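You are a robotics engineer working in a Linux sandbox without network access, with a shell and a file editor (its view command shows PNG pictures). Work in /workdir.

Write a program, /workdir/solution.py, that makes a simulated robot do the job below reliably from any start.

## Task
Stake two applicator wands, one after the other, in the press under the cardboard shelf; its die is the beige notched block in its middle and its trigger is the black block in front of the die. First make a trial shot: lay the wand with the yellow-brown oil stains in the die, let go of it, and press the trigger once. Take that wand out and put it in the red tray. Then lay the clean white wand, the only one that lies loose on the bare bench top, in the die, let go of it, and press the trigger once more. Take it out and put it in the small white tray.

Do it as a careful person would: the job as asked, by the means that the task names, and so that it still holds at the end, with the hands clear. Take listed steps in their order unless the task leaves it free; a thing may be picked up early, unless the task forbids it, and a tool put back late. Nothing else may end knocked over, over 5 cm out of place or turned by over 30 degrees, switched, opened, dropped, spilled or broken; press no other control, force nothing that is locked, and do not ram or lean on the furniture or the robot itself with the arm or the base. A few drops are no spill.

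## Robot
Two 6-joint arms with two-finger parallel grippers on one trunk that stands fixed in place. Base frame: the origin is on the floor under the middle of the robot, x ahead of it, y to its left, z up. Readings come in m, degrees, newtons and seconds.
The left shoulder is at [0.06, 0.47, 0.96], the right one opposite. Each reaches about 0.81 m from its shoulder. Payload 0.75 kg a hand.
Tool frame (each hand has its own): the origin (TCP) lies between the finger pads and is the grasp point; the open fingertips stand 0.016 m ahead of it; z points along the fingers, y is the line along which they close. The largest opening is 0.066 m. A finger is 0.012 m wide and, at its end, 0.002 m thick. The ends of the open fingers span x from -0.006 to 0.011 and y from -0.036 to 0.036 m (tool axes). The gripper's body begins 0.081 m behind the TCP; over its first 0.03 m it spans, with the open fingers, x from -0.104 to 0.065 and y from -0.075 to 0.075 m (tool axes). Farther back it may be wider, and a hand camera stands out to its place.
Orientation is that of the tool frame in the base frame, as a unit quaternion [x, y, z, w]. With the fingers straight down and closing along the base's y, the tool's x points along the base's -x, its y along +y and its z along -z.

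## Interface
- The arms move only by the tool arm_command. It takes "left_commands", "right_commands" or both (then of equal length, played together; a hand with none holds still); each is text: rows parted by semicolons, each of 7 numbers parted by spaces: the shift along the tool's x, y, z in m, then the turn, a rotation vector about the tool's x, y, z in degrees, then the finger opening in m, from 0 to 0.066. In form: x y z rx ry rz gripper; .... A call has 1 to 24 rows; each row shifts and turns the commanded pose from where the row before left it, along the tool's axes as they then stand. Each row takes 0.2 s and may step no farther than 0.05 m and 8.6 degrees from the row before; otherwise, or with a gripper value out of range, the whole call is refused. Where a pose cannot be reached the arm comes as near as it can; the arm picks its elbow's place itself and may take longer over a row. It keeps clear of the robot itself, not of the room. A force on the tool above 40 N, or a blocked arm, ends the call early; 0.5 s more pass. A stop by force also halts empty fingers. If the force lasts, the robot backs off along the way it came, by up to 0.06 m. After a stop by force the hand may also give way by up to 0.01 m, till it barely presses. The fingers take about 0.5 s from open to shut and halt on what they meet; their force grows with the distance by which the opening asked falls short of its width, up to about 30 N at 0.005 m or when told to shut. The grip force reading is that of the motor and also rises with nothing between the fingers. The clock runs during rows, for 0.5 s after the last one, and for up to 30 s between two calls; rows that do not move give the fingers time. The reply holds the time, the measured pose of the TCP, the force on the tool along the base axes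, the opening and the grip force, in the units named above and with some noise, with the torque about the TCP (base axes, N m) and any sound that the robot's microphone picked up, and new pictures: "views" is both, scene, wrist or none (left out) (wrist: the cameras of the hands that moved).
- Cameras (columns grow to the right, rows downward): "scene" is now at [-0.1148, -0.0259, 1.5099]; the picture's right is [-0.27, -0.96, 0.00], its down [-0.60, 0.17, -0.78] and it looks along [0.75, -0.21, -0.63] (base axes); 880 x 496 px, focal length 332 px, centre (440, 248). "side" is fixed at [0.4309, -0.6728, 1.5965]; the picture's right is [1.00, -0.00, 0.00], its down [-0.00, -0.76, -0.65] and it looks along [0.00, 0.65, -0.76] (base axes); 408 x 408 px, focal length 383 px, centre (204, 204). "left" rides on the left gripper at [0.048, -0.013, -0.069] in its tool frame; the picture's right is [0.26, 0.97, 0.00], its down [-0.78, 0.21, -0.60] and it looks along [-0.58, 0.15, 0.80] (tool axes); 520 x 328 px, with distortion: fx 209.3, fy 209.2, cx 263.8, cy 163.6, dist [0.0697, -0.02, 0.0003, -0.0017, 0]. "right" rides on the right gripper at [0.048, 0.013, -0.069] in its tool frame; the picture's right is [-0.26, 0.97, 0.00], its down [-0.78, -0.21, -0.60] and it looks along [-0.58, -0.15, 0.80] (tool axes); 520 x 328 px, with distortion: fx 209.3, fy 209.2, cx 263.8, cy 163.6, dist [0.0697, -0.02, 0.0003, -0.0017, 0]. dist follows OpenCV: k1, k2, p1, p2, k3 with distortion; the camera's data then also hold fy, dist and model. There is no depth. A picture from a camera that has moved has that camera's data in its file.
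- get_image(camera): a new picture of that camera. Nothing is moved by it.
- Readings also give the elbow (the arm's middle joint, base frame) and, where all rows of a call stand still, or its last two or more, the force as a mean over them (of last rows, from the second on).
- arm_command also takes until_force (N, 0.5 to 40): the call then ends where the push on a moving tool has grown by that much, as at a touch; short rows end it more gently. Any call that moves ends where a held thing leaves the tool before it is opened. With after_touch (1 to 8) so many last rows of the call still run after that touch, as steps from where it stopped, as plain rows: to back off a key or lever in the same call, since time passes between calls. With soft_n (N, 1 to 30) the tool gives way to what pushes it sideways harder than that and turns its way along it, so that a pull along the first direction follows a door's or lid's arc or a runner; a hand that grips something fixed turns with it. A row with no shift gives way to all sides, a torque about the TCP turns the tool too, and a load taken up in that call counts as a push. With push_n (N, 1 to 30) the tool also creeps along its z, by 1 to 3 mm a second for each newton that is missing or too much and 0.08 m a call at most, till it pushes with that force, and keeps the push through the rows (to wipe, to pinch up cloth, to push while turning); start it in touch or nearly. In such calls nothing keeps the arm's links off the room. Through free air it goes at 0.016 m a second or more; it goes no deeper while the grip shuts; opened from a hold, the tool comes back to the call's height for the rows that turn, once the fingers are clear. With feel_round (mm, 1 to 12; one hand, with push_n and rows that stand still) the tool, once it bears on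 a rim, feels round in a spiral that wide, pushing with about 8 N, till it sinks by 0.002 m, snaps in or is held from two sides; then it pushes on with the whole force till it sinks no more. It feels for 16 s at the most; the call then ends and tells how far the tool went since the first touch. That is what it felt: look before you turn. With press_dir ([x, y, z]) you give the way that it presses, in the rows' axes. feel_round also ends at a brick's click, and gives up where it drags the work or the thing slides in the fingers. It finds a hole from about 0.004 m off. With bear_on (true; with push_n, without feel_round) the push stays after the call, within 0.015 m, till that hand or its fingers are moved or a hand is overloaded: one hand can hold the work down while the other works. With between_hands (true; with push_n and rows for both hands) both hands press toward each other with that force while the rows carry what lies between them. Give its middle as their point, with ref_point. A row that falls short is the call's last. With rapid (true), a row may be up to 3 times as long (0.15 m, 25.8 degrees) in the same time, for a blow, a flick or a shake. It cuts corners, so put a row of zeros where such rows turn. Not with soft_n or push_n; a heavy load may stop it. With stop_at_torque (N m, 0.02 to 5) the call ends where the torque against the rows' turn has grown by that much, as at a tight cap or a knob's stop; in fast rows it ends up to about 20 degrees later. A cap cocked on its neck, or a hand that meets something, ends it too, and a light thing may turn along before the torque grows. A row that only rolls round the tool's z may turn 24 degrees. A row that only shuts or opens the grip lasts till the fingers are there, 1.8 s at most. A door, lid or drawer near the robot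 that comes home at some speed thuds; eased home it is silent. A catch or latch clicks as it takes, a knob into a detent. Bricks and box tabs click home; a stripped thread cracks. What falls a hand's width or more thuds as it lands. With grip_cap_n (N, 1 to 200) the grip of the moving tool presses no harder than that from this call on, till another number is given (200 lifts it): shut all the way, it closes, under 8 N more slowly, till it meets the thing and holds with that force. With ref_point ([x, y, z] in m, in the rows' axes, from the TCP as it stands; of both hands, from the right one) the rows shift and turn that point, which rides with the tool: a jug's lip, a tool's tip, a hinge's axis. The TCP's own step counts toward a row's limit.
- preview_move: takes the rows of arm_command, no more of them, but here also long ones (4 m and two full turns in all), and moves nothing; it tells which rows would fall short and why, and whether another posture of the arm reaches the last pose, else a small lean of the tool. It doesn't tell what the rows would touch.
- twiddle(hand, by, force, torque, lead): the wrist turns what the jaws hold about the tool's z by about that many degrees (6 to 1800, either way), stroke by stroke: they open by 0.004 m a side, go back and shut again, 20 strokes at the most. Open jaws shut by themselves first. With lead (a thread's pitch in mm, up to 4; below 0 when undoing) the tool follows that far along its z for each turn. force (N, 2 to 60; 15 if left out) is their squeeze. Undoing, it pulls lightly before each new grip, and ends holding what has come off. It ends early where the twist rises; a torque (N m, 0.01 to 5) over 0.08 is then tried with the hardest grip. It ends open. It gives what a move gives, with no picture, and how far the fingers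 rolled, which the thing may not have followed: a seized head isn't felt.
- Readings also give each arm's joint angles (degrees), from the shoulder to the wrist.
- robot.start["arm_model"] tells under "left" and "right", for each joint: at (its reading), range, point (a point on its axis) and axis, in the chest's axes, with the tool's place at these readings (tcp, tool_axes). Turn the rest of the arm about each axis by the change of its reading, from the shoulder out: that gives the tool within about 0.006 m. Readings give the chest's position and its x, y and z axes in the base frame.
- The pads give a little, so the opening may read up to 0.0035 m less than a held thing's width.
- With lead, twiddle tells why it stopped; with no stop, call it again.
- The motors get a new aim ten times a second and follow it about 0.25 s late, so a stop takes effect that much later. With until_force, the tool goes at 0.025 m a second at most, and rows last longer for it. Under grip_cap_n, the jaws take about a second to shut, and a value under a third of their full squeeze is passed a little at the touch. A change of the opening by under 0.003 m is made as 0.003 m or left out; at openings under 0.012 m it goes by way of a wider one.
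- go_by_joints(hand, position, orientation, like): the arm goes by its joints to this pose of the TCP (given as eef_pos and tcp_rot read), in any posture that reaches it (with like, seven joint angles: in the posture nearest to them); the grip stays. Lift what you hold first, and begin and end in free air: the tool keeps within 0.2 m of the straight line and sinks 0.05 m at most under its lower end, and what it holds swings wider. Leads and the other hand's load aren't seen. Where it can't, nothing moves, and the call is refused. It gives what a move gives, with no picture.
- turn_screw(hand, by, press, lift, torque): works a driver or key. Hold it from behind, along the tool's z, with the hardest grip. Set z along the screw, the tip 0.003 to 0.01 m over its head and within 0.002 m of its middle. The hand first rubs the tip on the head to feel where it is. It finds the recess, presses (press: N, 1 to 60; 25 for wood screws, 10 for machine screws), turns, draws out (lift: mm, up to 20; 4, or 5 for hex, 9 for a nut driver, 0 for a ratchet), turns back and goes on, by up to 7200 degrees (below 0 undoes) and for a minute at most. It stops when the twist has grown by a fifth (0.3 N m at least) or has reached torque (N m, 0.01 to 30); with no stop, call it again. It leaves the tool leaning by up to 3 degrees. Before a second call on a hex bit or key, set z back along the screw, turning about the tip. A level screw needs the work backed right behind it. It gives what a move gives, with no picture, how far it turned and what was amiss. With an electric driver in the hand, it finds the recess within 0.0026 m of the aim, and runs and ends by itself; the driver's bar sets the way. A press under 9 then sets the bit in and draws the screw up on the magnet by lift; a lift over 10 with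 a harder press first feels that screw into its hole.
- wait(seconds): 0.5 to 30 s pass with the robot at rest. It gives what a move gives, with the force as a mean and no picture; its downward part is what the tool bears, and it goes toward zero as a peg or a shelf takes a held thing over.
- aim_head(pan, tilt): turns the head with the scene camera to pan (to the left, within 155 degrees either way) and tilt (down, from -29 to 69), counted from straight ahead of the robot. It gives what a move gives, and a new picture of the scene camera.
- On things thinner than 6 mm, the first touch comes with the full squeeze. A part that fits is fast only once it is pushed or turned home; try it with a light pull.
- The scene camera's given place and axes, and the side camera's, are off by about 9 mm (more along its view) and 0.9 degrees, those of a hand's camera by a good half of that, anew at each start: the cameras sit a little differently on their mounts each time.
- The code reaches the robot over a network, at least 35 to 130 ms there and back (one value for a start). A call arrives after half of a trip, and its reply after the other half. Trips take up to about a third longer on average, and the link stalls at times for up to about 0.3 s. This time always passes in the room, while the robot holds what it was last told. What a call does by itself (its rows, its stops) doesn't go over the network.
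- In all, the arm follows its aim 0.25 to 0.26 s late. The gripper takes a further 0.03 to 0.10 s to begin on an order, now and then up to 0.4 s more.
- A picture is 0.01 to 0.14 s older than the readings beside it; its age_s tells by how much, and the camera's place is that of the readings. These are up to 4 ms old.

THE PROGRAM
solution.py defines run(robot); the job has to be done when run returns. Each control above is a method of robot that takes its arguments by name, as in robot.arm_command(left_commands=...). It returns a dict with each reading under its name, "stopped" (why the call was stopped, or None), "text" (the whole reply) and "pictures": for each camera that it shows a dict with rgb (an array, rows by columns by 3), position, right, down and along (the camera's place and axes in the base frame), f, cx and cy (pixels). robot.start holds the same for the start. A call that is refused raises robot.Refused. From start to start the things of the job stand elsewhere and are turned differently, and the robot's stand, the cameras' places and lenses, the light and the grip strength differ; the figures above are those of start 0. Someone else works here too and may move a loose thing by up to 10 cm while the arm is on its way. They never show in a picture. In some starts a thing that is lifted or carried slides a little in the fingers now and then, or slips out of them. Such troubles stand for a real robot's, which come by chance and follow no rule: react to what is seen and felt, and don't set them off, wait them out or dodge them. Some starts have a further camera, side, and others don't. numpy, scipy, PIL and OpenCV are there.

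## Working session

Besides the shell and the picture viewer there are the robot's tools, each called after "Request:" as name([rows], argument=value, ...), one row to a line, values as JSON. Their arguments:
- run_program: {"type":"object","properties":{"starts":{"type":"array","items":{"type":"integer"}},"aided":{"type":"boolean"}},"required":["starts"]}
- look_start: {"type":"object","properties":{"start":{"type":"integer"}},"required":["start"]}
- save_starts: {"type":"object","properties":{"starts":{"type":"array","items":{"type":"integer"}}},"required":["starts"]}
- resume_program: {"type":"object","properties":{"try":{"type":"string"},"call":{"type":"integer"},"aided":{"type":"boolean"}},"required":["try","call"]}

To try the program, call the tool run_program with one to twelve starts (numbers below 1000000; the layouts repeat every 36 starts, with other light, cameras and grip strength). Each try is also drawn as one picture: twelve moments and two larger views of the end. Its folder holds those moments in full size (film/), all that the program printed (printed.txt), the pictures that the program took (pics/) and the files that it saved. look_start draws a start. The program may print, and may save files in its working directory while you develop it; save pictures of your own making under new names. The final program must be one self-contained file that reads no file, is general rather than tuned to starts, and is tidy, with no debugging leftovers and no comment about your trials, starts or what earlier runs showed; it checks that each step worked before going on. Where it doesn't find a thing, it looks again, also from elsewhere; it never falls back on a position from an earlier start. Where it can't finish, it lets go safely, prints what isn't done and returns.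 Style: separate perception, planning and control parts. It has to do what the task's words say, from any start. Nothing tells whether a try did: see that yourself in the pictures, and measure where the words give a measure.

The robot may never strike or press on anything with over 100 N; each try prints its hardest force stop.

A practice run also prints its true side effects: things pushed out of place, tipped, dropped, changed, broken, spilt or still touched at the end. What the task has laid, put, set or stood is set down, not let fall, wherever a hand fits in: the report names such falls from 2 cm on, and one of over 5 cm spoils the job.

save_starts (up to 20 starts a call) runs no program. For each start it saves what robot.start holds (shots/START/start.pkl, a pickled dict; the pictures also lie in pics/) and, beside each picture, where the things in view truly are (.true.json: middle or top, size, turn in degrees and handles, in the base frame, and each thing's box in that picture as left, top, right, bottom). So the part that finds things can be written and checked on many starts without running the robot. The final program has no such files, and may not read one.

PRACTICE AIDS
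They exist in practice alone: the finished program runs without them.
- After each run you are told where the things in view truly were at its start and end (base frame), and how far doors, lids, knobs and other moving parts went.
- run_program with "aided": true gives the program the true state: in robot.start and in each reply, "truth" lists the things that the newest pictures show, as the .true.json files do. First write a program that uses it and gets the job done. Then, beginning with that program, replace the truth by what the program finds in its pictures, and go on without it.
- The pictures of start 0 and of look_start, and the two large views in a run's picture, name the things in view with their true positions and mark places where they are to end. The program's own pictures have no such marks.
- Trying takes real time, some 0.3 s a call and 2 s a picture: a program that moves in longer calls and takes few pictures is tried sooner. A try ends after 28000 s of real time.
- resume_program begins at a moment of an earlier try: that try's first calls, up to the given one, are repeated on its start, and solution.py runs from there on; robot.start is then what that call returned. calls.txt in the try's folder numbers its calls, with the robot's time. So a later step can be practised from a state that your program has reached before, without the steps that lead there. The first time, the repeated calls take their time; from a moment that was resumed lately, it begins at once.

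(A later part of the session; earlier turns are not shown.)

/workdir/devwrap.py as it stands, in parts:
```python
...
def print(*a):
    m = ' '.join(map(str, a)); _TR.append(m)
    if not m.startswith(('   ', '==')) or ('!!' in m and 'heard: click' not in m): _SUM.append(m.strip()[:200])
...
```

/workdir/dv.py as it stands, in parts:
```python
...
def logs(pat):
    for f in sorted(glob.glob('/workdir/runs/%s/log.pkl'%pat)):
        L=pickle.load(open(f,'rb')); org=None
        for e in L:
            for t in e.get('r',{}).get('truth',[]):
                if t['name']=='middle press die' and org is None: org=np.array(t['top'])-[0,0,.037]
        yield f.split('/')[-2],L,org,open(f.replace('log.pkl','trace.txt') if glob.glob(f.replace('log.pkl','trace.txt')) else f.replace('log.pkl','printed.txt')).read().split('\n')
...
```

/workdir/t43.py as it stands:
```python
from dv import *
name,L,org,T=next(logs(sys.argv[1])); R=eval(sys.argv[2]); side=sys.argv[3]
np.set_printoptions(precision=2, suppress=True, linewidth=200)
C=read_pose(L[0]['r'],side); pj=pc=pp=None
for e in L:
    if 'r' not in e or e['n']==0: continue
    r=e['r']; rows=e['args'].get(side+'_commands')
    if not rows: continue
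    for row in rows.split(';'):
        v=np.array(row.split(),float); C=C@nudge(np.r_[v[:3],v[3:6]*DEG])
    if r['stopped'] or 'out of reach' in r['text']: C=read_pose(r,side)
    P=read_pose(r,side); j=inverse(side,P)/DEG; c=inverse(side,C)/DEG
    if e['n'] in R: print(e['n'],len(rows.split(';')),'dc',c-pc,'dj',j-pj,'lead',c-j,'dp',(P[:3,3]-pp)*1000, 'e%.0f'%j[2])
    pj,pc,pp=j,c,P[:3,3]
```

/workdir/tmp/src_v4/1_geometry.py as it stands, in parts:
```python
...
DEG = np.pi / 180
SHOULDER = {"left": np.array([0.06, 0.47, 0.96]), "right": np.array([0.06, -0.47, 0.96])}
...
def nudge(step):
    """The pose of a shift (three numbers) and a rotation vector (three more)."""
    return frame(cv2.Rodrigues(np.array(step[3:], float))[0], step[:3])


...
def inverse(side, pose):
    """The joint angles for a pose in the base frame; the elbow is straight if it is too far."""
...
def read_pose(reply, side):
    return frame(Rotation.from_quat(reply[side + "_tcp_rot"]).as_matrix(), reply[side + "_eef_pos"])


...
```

```bash
cd /workdir; awk '/left take_from_die/{c=1} c{print}' runs/024_start20011/trace.txt | sed -n 1,85p | cut -c1-150; python3 t43.py 024_start20011 "range(227,244)" left
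```

```text
== left take_from_die #226
   #228 slide(1) ([-23.6  17.3  80.8] y-1 p35 r-30) err [ 1.7 -0.4  2. ] rot 0.3 e40
   #229 press q0.65 tool ([-22.1  16.6  83.1] y-0 p35 r-30)
   #229 lying q0.75 ([-15.3  -0.6  46. ] h-0.8 d0.0) intool [-17.7  -3.8  37.3]
   #230 creep ask [ -1.6  -4.2 -10.8] got [ -2.9  -4.8 -10.9]
   #231 creep ask [ 1.2 -1.4 -3.6] got [ 0.2 -0.4 -4.4]
   #231 sink(2) ([-23.7   9.9  67.8] y-1 p35 r-30) err [-1.1  1.5  0. ] rot 1.0 e38
   #232 press q0.57 tool ([-24.4  11.3  68. ] y-0 p34 r-29)
   #232 lying q0.75 ([-15.3  -0.4  46.1] h-0.8 d0.0) intool [-6.5 -0.5 25.7]
   #233 creep ask [ 0.6 -5.6 -7.4] got [ 2.4 -3.8 -6.6]
   #234 creep ask [-1.8 -3.1 -3. ] got [-2.2 -1.7 -3.3]
   #235 creepB ask [ 0.4 -1.6 -0.2] got [ 0.2 -3.7  3.3]
   #236 creep ask [ 0.2  2.4 -3. ] got [ 0.6  1.2 -1. ]
   #237 creep ask [-0.4  1.1 -2.3] got [-1.2  0.7 -2.6]
   #238 creepB ask [ 0.9  0.2 -0. ] got [ 3.  -0.3  3.8]
   #239 creep ask [-2.1  0.8 -3.2] got [-2.5  2.4 -3.2]
   #240 creepB ask [ 0.3 -1.9 -0.5] got [ 0.1 -3.6  3.9]
clean wand: the left hand did not get to its place
== left get_clear #240
   #241 !! None heard: click
   #241 slide(1) ([-24.2  27.1 107.3] y0 p33 r-29) err [-0.7 -0.4 -7.8] rot 0.8 e42
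== left over_die #242
   #243 travel(1) ([-22.8  30.5  98.8] y-0 p35 r-30) err [ 0.4 -0.9 -7. ] rot 0.9 e44
   #244 press q0.63 tool ([-22.5  29.9  91.4] y0 p34 r-29)
   #244 lying q0.75 ([-14.7  -2.2  46. ] h0.9 d0.1) intool [-24.8   5.8  50. ]
== left take_from_die #244
   #246 slide(1) ([-23.5  15.5  80.8] y1 p35 r-30) err [1.9 0.2 2.3] rot 0.2 e39
   #247 press q0.65 tool ([-21.3  15.5  83.6] y1 p35 r-30)
   #247 lying q0.74 ([-14.7  -2.1  45.9] h0.8 d0.1) intool [-18.7  -3.5  37.6]
   #248 creep ask [ -2.2  -4.7 -11.2] got [ -2.   -4.9 -11. ]
   #249 creep ask [-0.2 -2.  -3.9] got [ 0.3 -2.  -4.8]
   #249 sink(2) ([-23.4   8.1  67.8] y1 p35 r-30) err [0.5 0.5 0.1] rot 1.1 e34
   #250 press q0.60 tool ([-22.5   8.7  68. ] y2 p34 r-29)
   #250 lying q0.73 ([-14.7  -2.   46. ] h0.8 d0.1) intool [-7.6 -1.2 24.5]
   #251 creep ask [-0.8 -4.7 -7.5] got [-1.5 -4.  -7.4]
   #252 creep ask [ 0.7 -2.2 -2.5] got [ 1.1 -1.7 -2.2]
   #253 creepB ask [-0.4 -0.7 -0.6] got [ 0.5 -2.   1. ]
   #254 creep ask [-1.   1.3 -1.6] got [-1.7  2.1 -1.2]
   #255 creepB ask [ 0.7 -0.8 -0.5] got [0.4 0.  1.2]
   #256 creep ask [ 0.4 -0.8 -1.6] got [-2.1 -1.6 -0.6]
   #257 creep ask [ 2.5  0.8 -1.1] got [ 2.4 -0.   3.1]
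   #258 creep ask [ 0.1  1.3 -3.5] got [-0.9  1.2 -1.3]
   #258 sink(8) ([-23.3   2.4  57.8] y1 p35 r-30) err [-1.   0.3  2.9] rot 2.2 e29
   #259 press q0.56 tool ([-23.9   2.5  60.8] y2 p33 r-28)
   #259 lying q0.49 ([-14.7  -2.1  46. ] h0.9 d0.1) intool [-1.  -2.7 17.8]
clean wand: the wand is not where it was
== left get_clear #259
   #260 !! None heard: click
   #260 slide(1) ([-24.9  26.8 105.8] y2 p33 r-28) err [-2.1 -0.4 -8.6] rot 0.6 e42
== left over_die #261
   #262 travel(1) ([-22.8  30.5  98.8] y-0 p35 r-30) err [-1.3  0.6 -7.7] rot 0.8 e46
   #263 press q0.65 tool ([-25.   31.3  90.7] y-0 p35 r-29)
   #263 lying q0.74 ([-14.5  -1.2  46. ] h-0.1 d0.0) intool [-22.4   6.5  51.2]
== left take_from_die #263
   #265 slide(1) ([-23.   16.6  80.8] y-0 p35 r-30) err [-1.1  1.5 -0.1] rot 0.5 e42
   #266 press q0.63 tool ([-23.9  17.9  81. ] y-1 p35 r-30)
   #266 lying q0.74 ([-14.5  -1.1  46. ] h-0.1 d0.0) intool [-15.1  -1.2  38. ]
   #267 creep ask [ 0.9 -6.6 -9.4] got [ 1.5 -7.5 -8.7]
   #268 creep ask [-0.6 -0.7 -3.6] got [-0.3 -1.2 -3.2]
   #269 creep ask [-0.4  0.  -1.2] got [-0.1 -1.1 -0.9]
   #269 sink(3) ([-23.    9.2  67.9] y-0 p35 r-30) err [ 0.3 -1.1  0.4] rot 0.2 e36
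   #270 press q0.59 tool ([-22.7   7.9  68.4] y-0 p35 r-30)
   #270 lying q0.74 ([-14.5  -1.   46.1] h-0.1 d-0.0) intool [-6.9 -3.3 24.1]
   #271 creep ask [-0.4 -2.8 -7.6] got [-0.9 -0.9 -9. ]
   #272 creep ask [ 0.5 -3.5 -1.5] got [ 1.2 -4.4  0.2]
   #273 creep ask [-0.7  0.9 -1.7] got [-0.4  0.9 -2.2]
   #274 creepB ask [-0.3 -0.3  0. ] got [-0.2 -0.2 -0. ]
   #274 sink(4) ([-23.1   3.5  57.9] y-0 p35 r-30) err [ 0.1 -0.2 -0.5] rot 0.7 e33
   #275 press q0.50 tool ([-23.    3.3  57.7] y0 p35 r-29)
   #275 lying q0.67 ([-14.5  -1.1  46.1] h0.1 d-0.0) intool [-0.  -1.9 14.9]
   #276 fingers -> 17.3 force 9.4
   #277 slide(1) ([-22.5   2.7 104.6] y1 p34 r-30) err [ -0.8   1.5 -12.5] rot 1.2 e31
   #278 held q0.78 ([-14.1  -2.4  81. ] h0.5 d2.3) intool [-0.   0.2 16.2]
   #278 held q0.77 ([-14.   -1.7  81.9] h1.3 d1.5) intool [ 0.6  0.1 15.4]
== left lay_in_tray #278
== left find_tray #278
   #279 travel(1) ([-90. 450. 200.] y30 p38 r0) err [-0.2 -4.4  1.2] rot 0.9 e108
   #280 held q0.63 ([-81.1 451.5 187.7] h30.8 d-4.4) intool [-0.5 -0.1 17.3]
   #280 held q0.57 ([-81.4 451.3 189.9] h31.0 d-2.8) intool [ 0.5 -0.1 15.4]
   #280 tray q0.70 ([108.9 377.    0.1] h0.1 d0.2)
   #280 tray q0.36 ([ -3.7 518.4  -0.5] h-89.7 d-0.0)
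   #280 tray q0.36 ([ -3.6 519.1  -0.6] h90.3 d0.0)
   #280 tray q0.25 ([112.2 407.3  -0.1] h-9.9 d0.0)
   #280 tray q0.70 ([108.9 377.    0.1] h0.1 d0.2)
   #281 travel(1) ([ 45.2 388.8  71.8] y-11 p35 r0) err [-2.7 -3.4  0.9] rot 0.6 e89
227 4 dc [0. 0. 0. 0. 0. 0.] dj [-0.05  0.1  -0.09  0.27 -0.56 -0.26] lead [-0.08  0.09  0.29 -0.12  0.1   0.06] dp [ 0.4 -1.8  0.8] e45
228 4 dc [-0.64  4.14 -4.66 -0.7   0.7   0.7 ] dj [-0.57  4.08 -4.94 -0.87  1.38  0.69] lead [-0.15  0.15  0.57  0.05 -0.59  0.06] dp [  0.2 -11.3 -17.1] e40
229 1 dc [0. 0. 0. 0. 0. 0.] dj [-0.01  0.03 -0.09 -0.02  0.05  0.02] lead [-0.13  0.12  0.65  0.07 -0.64  0.05] dp [ 0.  -0.2  0.1] e40
230 3 dc [-0.36  2.21 -2.76 -0.68  1.61  0.65] dj [-0.46  1.99 -2.19 -0.44  0.94  0.57] lead [-0.04  0.33  0.08 -0.17  0.02  0.13] dp [ -2.8  -5.1 -10.8] e38
231 3 dc [-0.01  0.88 -0.99  0.2   0.05 -0.42] dj [-0.05  0.71 -0.63  0.19  0.18 -0.14] lead [ 0.    0.5  -0.28 -0.16 -0.11 -0.15] dp [ 0.2 -0.5 -4.4] e38
232 1 dc [0. 0. 0. 0. 0. 0.] dj [ 0.    0.04 -0.08 -0.03  0.04  0.03] lead [-0.    0.46 -0.2  -0.13 -0.15 -0.19] dp [ 0.1 -0.1  0. ] e37
233 3 dc [-0.26  1.93 -2.18  0.46 -0.2  -0.75] dj [ 0.01  1.93 -2.51 -0.49  0.31  0.08] lead [-0.27  0.46  0.13  0.82 -0.65 -1.01] dp [ 2.5 -4.  -6.5] e35
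234 3 dc [-0.36  0.76 -0.93  0.63  0.33 -0.52] dj [-0.39  0.41 -0.1   1.3  -0.07 -1.2 ] lead [-0.24  0.82 -0.69  0.14 -0.26 -0.33] dp [-2.2 -1.7 -3.4] e35
235 3 dc [ 0.04 -0.25 -0.06 -0.14 -0.7   0.13] dj [-0.06  0.07 -0.44 -0.36 -0.61  0.2 ] lead [-0.14  0.49 -0.31  0.36 -0.35 -0.4 ] dp [ 0.3 -3.7  3.4] e34
236 3 dc [ 0.06  0.47 -0.93 -0.62  1.68  0.81] dj [ 0.05  0.4  -0.97 -0.57  1.29  0.79] lead [-0.12  0.56 -0.27  0.31  0.04 -0.38] dp [ 0.5  1.  -1. ] e33
237 3 dc [-0.02  0.39 -0.74 -0.43  1.23  0.41] dj [-0.05  0.3  -0.45 -0.59  0.86  0.55] lead [-0.09  0.66 -0.56  0.47  0.4  -0.52] dp [-1.3  0.6 -2.6] e33
238 3 dc [ 0.03 -0.25  0.    0.39 -0.1  -0.38] dj [-0.01  0.4  -1.47  0.62  1.13 -0.59] lead [-0.05  0.    0.91  0.24 -0.83 -0.32] dp [ 2.9 -0.4  3.7] e32
239 3 dc [-0.03  0.39 -0.98 -1.79  2.03  1.81] dj [-0.01  0.06 -0.15 -1.1   1.35  1.27] lead [-0.07  0.33  0.07 -0.44 -0.16  0.22] dp [-2.6  2.2 -3.2] e31
240 3 dc [-0.01 -0.25 -0.17 -0.14 -0.39 -0.02] dj [ 0.    0.04 -0.59 -0.92 -0.34  0.68] lead [-0.08  0.05  0.49  0.34 -0.21 -0.48] dp [ 0.2 -3.6  4. ] e31
241 7 dc [  1.64 -11.73  11.31  -1.29  -1.72   2.08] dj [ 1.34 -9.21 10.75 -0.78 -1.11  1.52] lead [ 0.22 -2.47  1.05 -0.17 -0.82  0.09] dp [-1.5 25.1 36.9] e42
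242 4 dc [0. 0. 0. 0. 0. 0.] dj [ 0.   -0.21  0.28  0.08 -0.23  0.03] lead [ 0.22 -2.26  0.77 -0.25 -0.59  0.06] dp [-0.1  0.1  1. ] e42
243 2 dc [ 0.16 -0.49  3.59  4.2  -4.46 -4.58] dj [ 0.27 -0.08  2.66  2.93 -3.82 -3.47] lead [ 0.12 -2.67  1.69  1.03 -1.23 -1.06] dp [ 3.   3.3 -8.7] e44
```

```bash
cd /workdir; cat > t45.py <<'E'
from dv import *
name,L,org,T=next(logs(sys.argv[1])); R=eval(sys.argv[2]); side=sys.argv[3]
np.set_printoptions(precision=2, suppress=True, linewidth=200)
C=read_pose(L[0]['r'],side)
for e in L:
    if 'r' not in e or e['n']==0: continue
    r=e['r']; rows=e['args'].get(side+'_commands')
    if not rows: continue
    for row in rows.split(';'):
        v=np.array(row.split(),float); C=C@nudge(np.r_[v[:3],v[3:6]*DEG])
    if r['stopped'] or 'out of reach' in r['text']: C=read_pose(r,side)
    P=read_pose(r,side); j=inverse(side,P)/DEG; c=inverse(side,C)/DEG
    if e['n'] in R: print(e['n'],'cmd',c,'ik',j,'read',np.array(r[side+'_joint angles'] if side+'_joint angles' in r else r[side+'_joint_angles']),'F',np.round(r[side+'_contact_force']))
E
python3 t45.py 024_start20011 "range(230,244)" left
cat > t46.py <<'E'
from dv import *
np.set_printoptions(precision=2, suppress=True, linewidth=200)
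rowsD=[]
for name,L,org,T in logs(sys.argv[1]):
  for side in ('left','right'):
    C=read_pose(L[0]['r'],side); pj=inverse(side,C)/DEG; D=[]
    for e in L:
        if 'r' not in e or e['n']==0: continue
        r=e['r']; rows=e['args'].get(side+'_commands')
        if not rows: continue
        cs=[inverse(side,C)/DEG]
        for row in rows.split(';'):
            v=np.array(row.split(),float); C=C@nudge(np.r_[v[:3],v[3:6]*DEG]); cs.append(inverse(side,C)/DEG)
        if r['stopped'] or 'out of reach' in r['text']: C=read_pose(r,side)
        P=read_pose(r,side); j=inverse(side,P)/DEG; c=cs[-1]
        if 5<=len(cs)<=9 and np.all(np.diff(np.array(cs)[:,1])<1e-3) and j[1]-pj[1]<-1 and P[2,3]<.87 and P[2,3]>.78:
            D.append((norm(P[:2,3]-SHOULDER[side][:2]),j[2],(c-j)[1],(c-j)[2]))
        pj=j
    D=np.array(D); print(name,side[0],' '.join('%.2f/e%.0f:%.1f,%.1f'%tuple(d) for d in D[np.argsort(D[:,0])]))
E
python3 t46.py "02[34]_*"
```

```text
230 cmd [-52.9   70.76  38.24  20.32  30.11 102.32] ik [-52.86  70.43  38.16  20.49  30.09 102.19] read [  52.9   59.3    0.    49.2  -20.6   30.2 -102.2] F [-16.  24.   4.]
231 cmd [-52.91  71.64  37.25  20.52  30.16 101.89] ik [-52.91  71.13  37.53  20.68  30.27 102.05] read [  52.9   59.9    0.    48.8  -20.6   30.2 -102.2] F [-14.  17.   5.]
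232 cmd [-52.91  71.64  37.25  20.52  30.16 101.89] ik [-52.91  71.18  37.44  20.65  30.31 102.08] read [  52.9   59.9    0.    48.7  -20.5   30.2 -102.2] F [-13.  17.   4.]
233 cmd [-53.17  73.57  35.06  20.98  29.96 101.14] ik [-52.9   73.11  34.93  20.17  30.62 102.16] read [  52.9   61.8    0.    46.3  -20.3   30.5 -102.1] F [-14.  20.   6.]
234 cmd [-53.54  74.33  34.14  21.61  30.29 100.62] ik [-53.3   73.52  34.83  21.47  30.55 100.95] read [  53.3   62.3    0.    46.1  -21.8   30.5 -100.6] F [-15.  23.   6.]
235 cmd [-53.49  74.08  34.08  21.47  29.59 100.75] ik [-53.35  73.59  34.39  21.11  29.94 101.15] read [  53.3   62.4    0.    45.5  -21.1   30.  -101.2] F [-16.  23.   4.]
236 cmd [-53.43  74.56  33.14  20.85  31.27 101.55] ik [-53.31  73.99  33.42  20.54  31.23 101.93] read [  53.4   62.8    0.    44.7  -20.9   31.3 -101.7] F [-17.  25.   5.]
237 cmd [-53.45  74.95  32.41  20.42  32.5  101.96] ik [-53.35  74.29  32.97  19.95  32.09 102.48] read [  53.4   63.1    0.    44.   -19.9   32.3 -102.5] F [-18.  25.   4.]
238 cmd [-53.41  74.7   32.41  20.81  32.4  101.58] ik [-53.36  74.69  31.5   20.56  33.23 101.9 ] read [  53.4   63.4    0.    42.9  -20.8   33.  -101.8] F [-18.  27.   4.]
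239 cmd [-53.44  75.09  31.42  19.02  34.42 103.39] ik [-53.37  74.76  31.35  19.46  34.58 103.17] read [  53.4   63.5    0.    42.6  -19.5   34.5 -103.2] F [-17.  25.   4.]
240 cmd [-53.45  74.84  31.25  18.88  34.03 103.37] ik [-53.37  74.79  30.76  18.54  34.24 103.85] read [  53.4   63.6    0.    41.9  -18.6   34.4 -103.8] F [-10.  14.   4.]
241 cmd [-51.81  63.11  42.56  17.59  32.31 105.45] ik [-52.03  65.58  41.51  17.76  33.13 105.37] read [  52.    54.3    0.    52.7  -17.7   33.1 -105.5] F [ 12. -17.  -6.]
242 cmd [-51.81  63.11  42.56  17.59  32.31 105.45] ik [-52.03  65.38  41.79  17.84  32.9  105.39] read [  52.    54.1    0.    53.1  -17.7   32.8 -105.5] F [ 18. -24.  -6.]
243 cmd [-51.64  62.63  46.14  21.79  27.85 100.87] ik [-51.76  65.3   44.45  20.77  29.08 101.92] read [  51.8   54.     0.    55.9  -21.    28.9 -101.8] F [ 17. -24.  -6.]
023_start10010 l 0.47/e107:-1.4,0.5 0.48/e94:-1.5,0.5 0.49/e64:-2.0,-0.1 0.53/e94:-1.8,0.5 0.53/e74:-1.6,-0.4 0.64/e47:-1.9,0.1 0.67/e44:-2.1,0.7 0.68/e35:-2.2,-0.3
023_start10010 r 0.47/e84:-1.7,-0.2 0.47/e70:-1.9,-0.2 0.48/e108:-1.0,0.1 0.55/e66:-1.7,0.1 0.58/e70:-2.0,0.7 0.60/e56:-2.0,0.2 0.60/e57:-1.9,0.0 0.62/e49:-1.9,-0.1 0.62/e48:-2.1,0.3
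023_start2002 l 0.47/e104:-1.3,0.5 0.48/e55:-1.9,-0.4 0.53/e93:-1.6,0.4 0.53/e73:-1.8,-0.6 0.67/e41:-2.4,0.8 0.68/e35:-2.4,-0.1
023_start2002 r 0.45/e114:-1.5,0.6 0.45/e92:-1.6,-0.8 0.48/e72:-1.7,-0.8 0.56/e32:-2.6,-0.3 0.58/e72:-2.0,0.7 0.60/e59:-2.0,-0.3 0.61/e58:-2.3,0.1 0.62/e51:-2.7,0.6 0.62/e49:-2.5,0.2
023_start40 l 0.42/e112:-1.2,0.5 0.43/e88:-1.6,-0.4 0.45/e97:-1.7,-0.3 0.52/e77:-2.0,0.4 0.53/e86:-1.5,0.3 0.57/e69:-1.9,-0.1 0.57/e68:-1.7,-0.0
023_start40 r 0.47/e86:-1.9,-0.1 0.47/e106:-1.4,0.6 0.48/e71:-2.0,-0.2 0.52/e83:-2.1,1.0 0.63/e53:-2.2,0.6 0.65/e37:-2.4,1.0 0.65/e36:-2.6,1.5 0.66/e39:-2.5,1.3 0.67/e33:-2.7,0.8
023_start47 l 0.49/e99:-1.4,0.3 0.49/e54:-1.9,-0.8 0.54/e90:-1.6,0.1 0.55/e67:-2.1,-0.1 0.70/e40:-2.6,1.3 0.72/e29:-2.6,0.3
023_start47 r 0.46/e88:-1.7,-0.7 0.46/e110:-1.3,0.3 0.47/e76:-2.0,0.0 0.51/e79:-1.8,0.5 0.55/e83:-1.4,0.3 0.57/e71:-1.8,-0.2 0.58/e71:-1.8,-0.3 0.59/e64:-2.2,0.2 0.59/e66:-1.8,-0.6
023_start67 l 0.48/e100:-1.2,0.3 0.49/e86:-1.7,0.4 0.51/e60:-1.8,-0.7 0.54/e89:-1.6,0.1 0.55/e66:-1.9,-0.3 0.69/e41:-2.2,0.4 0.72/e29:-2.4,0.1
023_start67 r 0.45/e115:-1.2,0.4 0.45/e92:-1.6,-0.3 0.47/e78:-1.6,-0.3 0.55/e83:-1.5,0.5 0.58/e72:-1.7,-0.5 0.58/e71:-1.9,-0.1 0.59/e62:-1.9,-0.2 0.59/e65:-2.0,-0.1 0.59/e24:-3.1,1.1
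024_start20011 l 0.48/e100:-1.4,0.3 0.50/e84:-1.7,0.4 0.51/e57:-2.1,-0.3 0.55/e67:-1.7,-0.4 0.55/e87:-1.8,0.4 0.69/e42:-2.2,0.2 0.70/e42:-2.7,1.3 0.70/e42:-2.5,1.0 0.71/e31:-2.7,0.3
024_start20011 r 0.45/e115:-1.1,0.1 0.45/e93:-1.5,-0.7 0.47/e78:-1.5,-0.6 0.55/e61:-1.9,-0.3 0.56/e83:-2.1,0.6 0.58/e72:-2.0,-0.5 0.58/e71:-2.0,-0.2 0.59/e67:-1.8,-0.5 0.59/e65:-2.2,0.3
024_start20102 l 0.43/e115:-1.2,0.5 0.45/e102:-1.3,0.6 0.45/e83:-1.7,-0.5 0.49/e87:-1.7,-0.3 0.50/e98:-1.6,0.0 0.61/e59:-2.0,0.7 0.65/e39:-2.1,0.9 0.65/e34:-2.3,0.3
024_start20102 r 0.42/e120:-1.2,0.3 0.42/e98:-1.5,-0.6 0.43/e85:-2.0,0.2 0.52/e77:-1.8,0.0 0.55/e81:-1.9,0.6 0.57/e70:-1.7,-0.6 0.57/e70:-1.7,-0.3 0.58/e63:-1.8,-0.5 0.58/e63:-1.8,-0.8
024_start20203 l 0.42/e117:-1.4,0.5 0.43/e103:-1.8,0.8 0.44/e80:-1.8,-0.3 0.49/e100:-1.7,0.6 0.49/e87:-1.7,-0.3 0.61/e60:-1.8,0.4 0.65/e35:-2.4,-0.1 0.65/e36:-1.9,-0.6
024_start20203 r 0.41/e123:-1.2,0.5 0.42/e101:-1.5,-0.1 0.43/e86:-1.7,0.1 0.52/e81:-1.9,0.3 0.55/e83:-1.9,0.3 0.57/e70:-1.9,-0.2 0.57/e71:-2.2,0.3 0.58/e63:-2.0,-0.5 0.59/e63:-2.3,0.1
024_start20304 l 0.42/e112:-1.2,-0.2 0.43/e72:-1.9,-0.5 0.49/e86:-1.6,-0.7 0.49/e95:-1.6,-0.0 0.61/e57:-2.1,0.5 0.64/e41:-2.3,0.5 0.65/e34:-2.3,-0.1
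024_start20304 r 0.40/e122:-1.1,0.5 0.41/e122:-1.1,0.5 0.41/e103:-1.4,-0.5 0.43/e87:-1.6,-0.4 0.48/e99:-1.7,0.5 0.55/e82:-1.8,0.4 0.57/e71:-2.0,-0.3 0.57/e70:-2.1,0.2 0.59/e63:-2.0,-0.3 0.59/e62:-2.1,-0.2
024_start20405 l 0.40/e122:-1.2,0.1 0.41/e78:-1.8,-0.4 0.47/e93:-1.5,-0.5 0.47/e107:-1.7,0.1 0.58/e73:-1.7,0.3 0.62/e52:-1.8,-1.3 0.62/e52:-1.9,-1.0
024_start20405 r 0.40/e121:-1.1,0.4 0.41/e102:-1.4,-0.4 0.45/e80:-1.8,-0.1 0.49/e94:-1.6,0.5 0.58/e71:-1.7,0.4 0.60/e56:-2.2,0.4 0.60/e57:-2.2,-0.0 0.62/e45:-2.6,0.6 0.62/e46:-2.4,0.4
024_start20506 l 0.47/e105:-1.1,0.3 0.47/e55:-2.3,0.1 0.53/e91:-1.5,0.2 0.54/e73:-1.7,-0.2 0.64/e44:-2.4,1.0 0.67/e41:-2.6,1.2 0.68/e36:-2.3,-0.2
024_start20506 r 0.45/e114:-1.4,0.6 0.45/e91:-1.8,-0.1 0.48/e72:-1.9,-0.4 0.52/e76:-2.2,0.8 0.58/e72:-1.9,0.3 0.60/e58:-2.1,-0.2 0.61/e58:-2.2,0.0 0.62/e52:-2.1,-0.3 0.62/e50:-2.4,0.3
```

```bash
cd /workdir && wc -l src/* && cat mk.sh && cat src/4_control*
```

```text
  154 src/1_geometry.py
  525 src/2_perception.py
  291 src/3_planning.py
   87 src/4_control.py
  438 src/5_task.py
 1495 total
#!/bin/bash
cd /workdir; cat src/[1-5]_*.py > solution.py; [ "$1" = final ] || cat devwrap.py >> solution.py; [ -n "$2" ] && cat $2 >> solution.py; python3 -c "import solution" && python3 -m pyflakes solution.py 2>/dev/null; wc -l solution.py


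# ======================================================================================
# Control
# ======================================================================================
SLACK = DEG * np.array([[-0.1, -1.4, -0.35, -0.15, -0.15, -0.15],  # how far a joint's command must lead
                        [0.1, 0.4, 0.15, 0.15, 0.15, 0.15]])       # for it to move back or forth
SHOULDER_JOINT, ELBOW = 1, 2
BRACE = 0.25 * DEG  # taken off the shoulder's lead, this keeps the arm from sagging
GRIP_FORCE = 12


class Arm:
    """Moves one arm through joint readings, leading each joint by what its friction takes."""

    def __init__(self, robot, side):
        self.robot, self.side = robot, side
        self.reply = robot.start
        self.command = read_pose(self.reply, side)
        self.opening = WIDE_OPEN
        self.clicks = 0  # heard, and not yet accounted for

    @property
    def joints(self):
        return inverse(self.side, read_pose(self.reply, self.side))

    @property
    def gap(self):
        return self.reply[self.side + "_opening"]

    def play(self, aims, **options):
        """Command these poses in turn. Tells whether the arm ran through without a stop."""
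        rows = []
        for aim in aims:
            whole = step_of(inv(self.command) @ aim)
            for left in range(1 + int(max(norm(whole[:3]) / 0.045, norm(whole[3:]) / (8.2 * DEG))), 0, -1):
                step = step_of(inv(self.command) @ aim) / left
                self.command = self.command @ nudge(step)
                rows.append(" ".join(f"{value:.6f}" for value in (*step[:3], *step[3:] / DEG, self.opening)))
        for first in range(0, len(rows), 24):
            self.reply = self.robot.arm_command(**{self.side + "_commands": "; ".join(rows[first:first + 24])},
                                                **options)
            self.clicks += any(line.startswith("heard") and "click" in line
                               for line in self.reply["text"].splitlines())
            if self.reply["stopped"] or "out of reach" in self.reply["text"]:
                self.command = read_pose(self.reply, self.side)
                return False
        return True

    def follow(self, path):
        """Go through these joint readings."""
        here = self.joints
        lead = inverse(self.side, self.command) - here
        aims = []
        for joints in path:
            forth, back = joints > here + 0.1 * DEG, joints < here - 0.1 * DEG
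            lead = np.select([forth, back], SLACK[::-1], lead)
            aims.append(forward(self.side, joints + lead))
            here = np.where(forth | back, joints, here)
        return self.play(aims + aims[-1:])

    def creep(self, due, goal, braced=False):
        """A short step between two joint readings that also makes up for the arm's miss of the first.

        No joint is given a new lead, so none overshoots. The elbow, which would need long moves
        for small misses, leaves its share of the miss to the other joints. If the step is braced,
        the shoulder stays where it is.
        """
        miss = due - self.joints
        there = inv(forward(self.side, due))
        effects = np.array([step_of(there @ forward(self.side, due + step)) / 1e-5
                            for step in np.eye(6) * 1e-5]).T * np.repeat([1.0, 0.03], 3)[:, None]
        shares = np.linalg.lstsq(np.delete(effects, ELBOW, 1), effects[:, ELBOW], rcond=None)[0]
        step = goal - due + miss + np.insert(shares, ELBOW, -1) * miss[ELBOW]
        if braced:
            step[SHOULDER_JOINT] = -BRACE
        start = inverse(self.side, self.command)
        aims = [forward(self.side, start + step * share) for share in (0.5, 1, 1)]
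        return self.play(aims)

    def set_fingers(self, opening):
        self.opening = opening
        return self.play([self.command] * 4, grip_cap_n=GRIP_FORCE)

    def picture(self):
        self.play([self.command], views="wrist")
        return View(self.reply, self.side)
```

```bash
cd /workdir && cat src/5_task*
```

```text
# ======================================================================================
# The job
# ======================================================================================
TRIES = 4

# Stands for looking: x, distance outward, z, yaw, pitch and roll (degrees), as for the left hand.
PRESS_STANDS = [(0.43, 0.04, 0.96, 0, 38, -10), (0.46, 0.07, 0.97, 0, 40, -10),  # in the base frame
                (0.42, -0.02, 0.96, 0, 38, -20), (0.44, 0.12, 0.98, 0, 42, 0)]
TRAY_STANDS = [(0.04, 0.39, 0.20, 15, 38), (-0.02, 0.46, 0.22, 25, 38), (-0.03, 0.30, 0.22, 0, 38),
               (0.04, 0.44, 0.22, 40, 38), (-0.08, 0.39, 0.20, 15, 38), (0.02, 0.32, 0.24, 5, 45),
               (-0.09, 0.45, 0.20, 30, 38), (0.02, 0.42, 0.14, 15, 45)]
WAND_STANDS = [(-0.04, 0.31, 0.13, 5, 35), (-0.03, 0.38, 0.15, 15, 35), (-0.05, 0.25, 0.12, 0, 40),
               (0.03, 0.41, 0.17, 15, 38), (-0.06, 0.15, 0.13, 0, 35), (-0.06, 0.03, 0.13, 0, 35, -14)]


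class Setback(Exception):
    """A step did not work; the job may try it again."""


class Hand:
    """One arm with its camera and its skills. Poses are in the station frame."""

    def __init__(self, robot, side):
        self.side = side
        self.arm = Arm(robot, side)
        self.estimator = Estimator(side, robot.start)
        self.observer = Observer(self.estimator)
        self.planner = Planner(self.estimator)
        self.outward = self.planner.outward
        self.holding = False
        self.at_work = False
        self.view = self.tray_place = None

    @property
    def tool(self):
        return self.estimator.tool(self.arm.joints)

    @property
    def hold(self):
        return self.estimator.pose(HELD) if self.holding else None

    def pose(self, x, outward, z, yaw=0, pitch=35, roll=0):
        """A tool pose given for the left hand, and mirrored for the right one."""
        return frame(attitude(self.outward * yaw * DEG, pitch * DEG, self.outward * roll * DEG),
                     (x, self.outward * outward, z))

    def need(self, plan, purpose):
        if plan is None:
            raise Setback(f"the {self.side} hand has no way to {purpose}")
        return plan

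    # ---- moving ----
    def check_hold(self):
        if self.holding and self.arm.gap < 3 * MM:
            self.holding = False
            raise Setback("the wand slipped out of the fingers")

    def move(self, plan_path):
        """Follow a path. Friction alone can stop the arm, so it is planned and tried anew."""
        for _ in range(TRIES):
            ran_through = self.arm.follow([self.estimator.joints(pose) for pose in plan_path()])
            self.check_hold()
            if ran_through:
                return
        raise Setback(f"the {self.side} arm was stopped: {self.arm.reply['stopped'] or 'out of reach'}")

    def travel(self, goal):
        self.move(lambda: self.need(self.planner.route(self.tool, goal, self.arm.gap, self.hold), "pass"))

    def slide(self, goal):
        self.move(lambda: self.planner.segment(self.tool, goal, 10 * MM))

    def swing(self, goal):
        """Move high above the bench; the goal is in the base frame."""
        self.move(lambda: self.planner.segment(self.tool, inv(self.estimator.pose(STATION)) @ goal))

    def sink(self, goal, way=UP, tolerance=1.5 * MM, steady=False):
        """Come down on a pose from this way in ever shorter steps; if steady, end with the arm braced."""
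        braced = False
        for _ in range(8 if steady else 5):
            height = self.tool[2, 3] - goal[2, 3]
            due = backed(goal, height, way)
            low = height < (1.5 * MM if braced else MM)
            if low and (braced or not steady) and norm(due[:2, 3] - self.tool[:2, 3]) < tolerance:
                break
            braced = low
            aim = backed(goal, min(height, max(height - 2 * MM, 0) / 3), way)
            self.arm.creep(self.estimator.joints(due), self.estimator.joints(aim), braced)
            self.check_hold()
        miss = self.tool[:3, 3] - goal[:3, 3]
        if miss[2] > 4 * MM or norm(miss[:2]) > 3 * tolerance + 2 * MM:
            raise Setback(f"the {self.side} hand did not get to its place")

    def rise(self, way=None):
        if way is None:
            way = UP if self.holding else way_out(self.tool)
        self.slide(backed(self.tool, HOVER, way))

    def set_fingers(self, opening):
        for _ in range(TRIES):
            if self.arm.set_fingers(opening):
                break
        self.check_hold()

    def park(self):
        self.swing(frame(attitude(self.outward * np.pi), (0.30, self.outward * 0.40, 1.08)))

    def withdraw(self):
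        if self.at_work:
            self.travel(self.pose(-0.15, 0.3, 0.25, 10, 20))

    # ---- looking ----
    def look(self):
        self.view = self.arm.picture()
        self.check_hold()
        self.observer.take_in(self.view, self.holding)
        return self.view

    def survey(self, stands, shape=None, place=None):
        """Pictures from those of the stands that are free, first those that show this shape best."""
        goals = [self.pose(*stand) for stand in stands]
        if place is not None:
            mount = self.estimator.pose(MOUNT)
            goals.sort(key=lambda goal: -self.view.share(shape, inv(goal @ mount) @ place))
        for goal in goals:
            if self.planner.reaches(goal) and self.planner.hand_room(goal, self.arm.gap) > 10 * MM:
                self.travel(goal)
                yield self.look()

    def find_press(self, expected):
        self.swing(self.pose(0.38, 0.22, 1.0, 0, 25))
        for stand in PRESS_STANDS:
            self.swing(self.pose(*stand))
            view, unknowing = self.look(), self.estimator.snapshot()
            if self.observer.find_press(view, expected):
                seen = [self.view_die(*stand) for stand in ((-0.04, 0.0, 0.125), (-0.03, 0.05, 0.105))]
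                if any(seen):
                    self.at_work = True
                    return
            self.estimator.keep(unknowing)
        raise Setback(f"the {self.side} hand's camera did not find the press")

    def view_die(self, *stand):
        self.travel(self.planner.easiest(self.pose(*stand, 0, 35, -roll) for roll in range(6, 40, 4)))
        return self.observer.follow_press(self.look(), 12 * MM)

    def check_press(self, span, wand=None):
        view = self.look()
        if not self.observer.follow_press(view, span, wand):
            raise Setback("the press is not to be seen where it was")
        return view

    def note_tray(self, tray, place):
        """Keep clear of the tray from now on, if it was seen. Tells whether it was."""
        if place is not None:
            self.tray_place = place
            self.planner.obstacles["tray"] = (place, tray_boxes(tray))
        return place is not None

    def find_tray(self, tray):
        for view in self.survey(TRAY_STANDS, tray, self.tray_place):
            if self.note_tray(tray, self.observer.find_tray(view, tray, (0.13, self.outward * 0.4, 0))):
                return
        raise Setback(f"the {tray.name} was not found")

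    def find_wand(self, stained):
        for view in self.survey(WAND_STANDS):
            wand = self.observer.find_wand(view, self.tool[:2, 3] + (0.07, 0), stained)
            if wand is not None:
                return lying(wand, 0)
        raise Setback("the wand was not found")

    def see_wand(self, view, span):
        wand = self.observer.follow_wand(view, span, 3 * DEG)
        if wand is None:
            raise Setback("the wand is not where it was")
        return wand

    def see_in_die(self):
        """The pose of a wand that lies in the die or askew on top of it, or None."""
        view = self.check_press(10 * MM, LAID)
        self.estimator.set(LYING, LAID, (4, 3, 0.3, 0.1, 0.3, 4))
        wand = self.observer.follow_wand(view, 12 * MM, 6 * DEG)
        if wand is not None and in_die(wand):
            return level(wand)
        return self.observer.follow_wand(view, 20 * MM, 30 * DEG, lying(LAID, -8 * DEG), 0.6)

    def measure_wand(self, wand, hold):
        """A loose wand's pose. Only pictures from two sides tell how it dips, and so how far off it is."""
        tool = self.need(self.planner.stance(wand, hold, -6 * MM), "get at the wand")
        planes = []
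        for stand in self.planner.side_stands(wand, backed(tool, HOVER, way_out(tool))):
            self.travel(stand)
            sighting = self.observer.sight_wand(self.look(), wand)
            if sighting is None:
                raise Setback("the wand is not where it was")
            wand = sighting[0]
            planes.append(sighting[1] / norm(sighting[1]))
        axis = np.cross(*planes)
        dip = -np.arctan(axis[2] / (axis @ level(wand)[:3, 0])) if norm(axis) > 0.1 else 0.0
        if dip > -4 * DEG:
            dip = WAND_LEAN * (dip > 0.4 * WAND_LEAN)
        self.estimator.set(LYING, lying(wand, dip), (6, 6, 0.3, 0.1, 0.2, 3))
        return self.see_wand(self.view, 10 * MM)

    # ---- handling ----
    def grasp(self, wand, hold, see):
        """From above a wand, come down round its cap, looking on the way, and lift it."""
        tool = off_trigger(self.need(self.planner.stance(wand, hold, -6 * MM), "get at the wand"), 3 * MM)
        self.set_fingers(GRIP_GAP)
        self.slide(backed(tool, 23 * MM, way_out(tool)))
        for height, tolerance in ((10 * MM, 2 * MM), (0, 1.5 * MM)):
            seen = see()
            tool, wand = seen @ inv(wand) @ tool, seen
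            self.sink(backed(tool, height, way_out(tool)), way_out(tool), tolerance, steady=not height)
        wand = see()
        x, _, z = (inv(hold) @ inv(self.tool) @ wand)[:3, 3]
        self.set_fingers(0.0)
        if not 1.75 * CAP_RADIUS < self.arm.gap < 2.3 * CAP_RADIUS:
            raise Setback("the fingers missed the cap")
        self.estimator.set(HELD, hold @ shift(x, 0, z), np.ones(6))
        self.holding = True
        self.rise()
        self.look()

    def take_loose(self, wand, hold):
        self.grasp(self.measure_wand(wand, hold), hold, lambda: self.see_wand(self.look(), 6 * MM))

    def over_die(self):
        """Go to look at the die. Gives the pose of the wand in it, or None."""
        tool = self.need(self.planner.stance(LAID, self.planner.taking_hold(), -6 * MM), "reach the die")
        self.travel(backed(tool, HOVER, way_out(tool)))
        return self.see_in_die()

    def take_from_die(self, wand):
        hold = self.planner.taking_hold()
        if not in_die(wand):
            wand = self.measure_wand(wand, hold)
        self.grasp(wand, hold, lambda: self.see_wand(self.check_press(4 * MM, wand), 4 * MM))

    def take_for_die(self, wand):
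        """Take a loose wand, setting it down and taking it anew if it lies the wrong way round."""
        for _ in range(TRIES):
            holds = self.planner.laying_holds(wand)
            if holds:
                return self.take_loose(wand, holds[0])
            hold, spot = self.need(self.planner.set_down(wand, self.planner.all_holds(wand)), "turn the wand")
            self.take_loose(wand, hold)
            wand = self.put_down(spot)
        raise Setback("the wand would not lie the right way round")

    def release(self, way=None):
        self.holding = False
        self.set_fingers(GRIP_GAP)
        if self.arm.gap < GRIP_GAP - 4 * MM:
            self.set_fingers(GRIP_GAP)
        self.rise(way)
        self.set_fingers(WIDE_OPEN)

    def lower(self, tool, way_in, way_off):
        """From above, set the held wand down with the tool at this pose. Gives where it should lie."""
        self.slide(backed(tool, 15 * MM, way_in))
        self.sink(tool, way_in, 3 * MM)
        wand = self.tool @ self.hold
        self.release(way_off)
        return lying(wand, 0)

    def put_down(self, spot):
        tool = self.need(self.planner.stance(spot, self.hold, -2 * MM), "set the wand down")
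        self.travel(backed(tool, HOVER))
        return self.lower(tool, UP, way_out(tool))

    def lay_in_die(self):
        """Bring the wand down into the notch, slanting so that its tip ends at the back stop, and let go."""
        def stance(height):
            return backed(self.need(self.planner.laying_stance(self.hold), "reach the die"), height, slant)

        slant = np.array([-0.25, 0.0, 1.0])
        self.travel(stance(HOVER))
        self.check_press(10 * MM)
        self.slide(stance(22 * MM))
        for height, tolerance in ((10 * MM, 1.5 * MM), (0, 1.2 * MM), (0, 1.2 * MM)):
            self.check_press(4 * MM)
            self.sink(stance(height), slant, tolerance)
        self.release()

    def press_trigger(self):
        """Push the trigger down with shut fingers, a step at a time, until it clicks."""
        touch = self.planner.trigger_stance()
        self.travel(backed(touch, HOVER))
        if self.see_in_die() is None:
            if self.over_die() is None:
                raise Setback("the wand is gone from the die")
            self.travel(backed(touch, HOVER))
        self.set_fingers(0.0)
        self.slide(backed(touch, 22 * MM))
        self.check_press(4 * MM, LAID)
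        self.sink(backed(touch, 5 * MM), tolerance=2 * MM)
        for _ in range(18):
            if not self.arm.clicks:
                self.arm.play([shift(z=-1.5 * MM) @ self.arm.command] * 2)
        if not self.arm.clicks:
            raise Setback("the trigger did not click")

    def lay_in_tray(self, tray):
        for _ in range(TRIES):
            self.find_tray(tray)
            place = self.tray_place
            tool = self.need(self.planner.tray_stance(tray, place, self.hold), f"get into the {tray.name}")
            way = way_back(tool)
            self.travel(backed(tool, HOVER, way))
            if self.note_tray(tray, self.observer.follow_tray(self.look(), tray, place)):
                return self.lower(shift(*self.tray_place[:3, 3] - place[:3, 3]) @ tool, way, way)
        raise Setback(f"the {tray.name} did not stay in its place")

    def lies_in_tray(self, tray, wand):
        for view in itertools.chain([self.look()], self.survey(TRAY_STANDS[:4], WAND, wand)):
            seen = self.observer.follow_wand(view, 25 * MM, 21 * DEG, wand, 0.6)
            if seen is not None:
                self.find_tray(tray)
                return spare_in(tray, self.tray_place, seen) > 0
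        return False

    def get_clear(self):
        """End up above the work with empty, open fingers; a held wand is set down on the bench."""
        if self.arm.opening < GRIP_GAP and self.arm.gap > 3 * MM and not self.holding:
            self.set_fingers(GRIP_GAP)
        if self.planner.hand_room(self.tool, WIDE_OPEN) < 15 * MM:
            self.rise()
        if self.holding:
            self.put_down(self.need(self.planner.set_down(self.tool, [self.hold]), "set the wand down")[1])
        self.set_fingers(WIDE_OPEN)


class Staking:
    """One wand's way from the bench through the press to its tray."""

    def __init__(self, name, stained, tray, hand, presser):
        self.name, self.stained, self.tray, self.hand, self.presser = name, stained, tray, hand, presser
        self.may_be_in_die = self.done = False
        self.shots = 0

    def undone(self):
        steps = [(self.shots == 1, f"stake the {self.name} with one shot ({self.shots} heard)"),
                 (self.done, f"put the {self.name} in the {self.tray.name}")]
        return [step for done, step in steps if not done]

    def listen(self):
        """Count the clicks that the two hands have heard as this wand's shots. Tells whether there was one."""
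        for arm in (self.hand.arm, self.presser.arm):
            self.shots, arm.clicks = self.shots + arm.clicks, 0
        return self.shots > 0

    def load(self):
        """Get the wand to lie in the die, right up to the back stop, where the pins meet its stem."""
        hand = self.hand
        wand = hand.over_die() if self.may_be_in_die else None
        for _ in range(TRIES):
            if wand is None:
                hand.take_for_die(hand.find_wand(self.stained))
            elif in_die(wand, 2.3 * MM):
                return
            else:
                hand.take_from_die(wand)
            self.may_be_in_die = True
            hand.lay_in_die()
            wand = hand.see_in_die()
        if wand is None or not in_die(wand, 2.3 * MM):
            raise Setback("the wand would not lie right in the die")

    def shoot(self):
        if self.presser is not self.hand:
            self.hand.withdraw()
        try:
            self.presser.press_trigger()
        finally:
            self.presser.get_clear()
            if self.presser is not self.hand:
                self.presser.withdraw()

    def unload(self):
        hand = self.hand
        wand = hand.over_die()
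        if wand is None:
            wand = hand.find_wand(self.stained)
            if spare_in(self.tray, hand.tray_place, wand) > 0:
                return
            holds = hand.planner.laying_holds(wand) or hand.planner.all_holds(wand)
            hand.take_loose(wand, hand.need(next(iter(holds), None), "get at the wand"))
        else:
            hand.take_from_die(wand)
        if not hand.lies_in_tray(self.tray, hand.lay_in_tray(self.tray)):
            raise Setback(f"the wand is not to be seen in the {self.tray.name}")

    def carry_out(self):
        hand = self.hand
        hand.find_press(shift(0.51, 0.0, 0.75))
        for _ in range(2 * TRIES):
            try:
                if not self.listen():
                    hand.find_tray(self.tray)
                    self.load()
                    if self.listen():
                        print(f"{self.name}: the trigger went off as the wand was laid, so it is not pressed again")
                    else:
                        self.shoot()
                self.unload()
                self.done = True
                break
            except Setback as setback:
                print(f"{self.name}: {setback}")
                hand.get_clear()
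            finally:
                self.listen()
        hand.withdraw()


def run(robot):
    right, left = Hand(robot, "right"), Hand(robot, "left")
    stakings = [Staking("oil-stained wand", True, RED_TRAY, right, right),
                Staking("clean wand", False, WHITE_TRAY, left, right)]
    try:
        left.park()
        right.park()
        for staking in stakings:
            staking.carry_out()
            if not staking.done:
                break
    except (Setback, robot.Refused) as trouble:
        print(f"giving up: {trouble}")
        for hand in (right, left):
            with contextlib.suppress(Setback, robot.Refused):
                hand.get_clear()
                hand.withdraw()
    undone = [step for staking in stakings for step in staking.undone()]
    print("not done: " + "; ".join(undone) if undone else "both wands are staked and in their trays")
```

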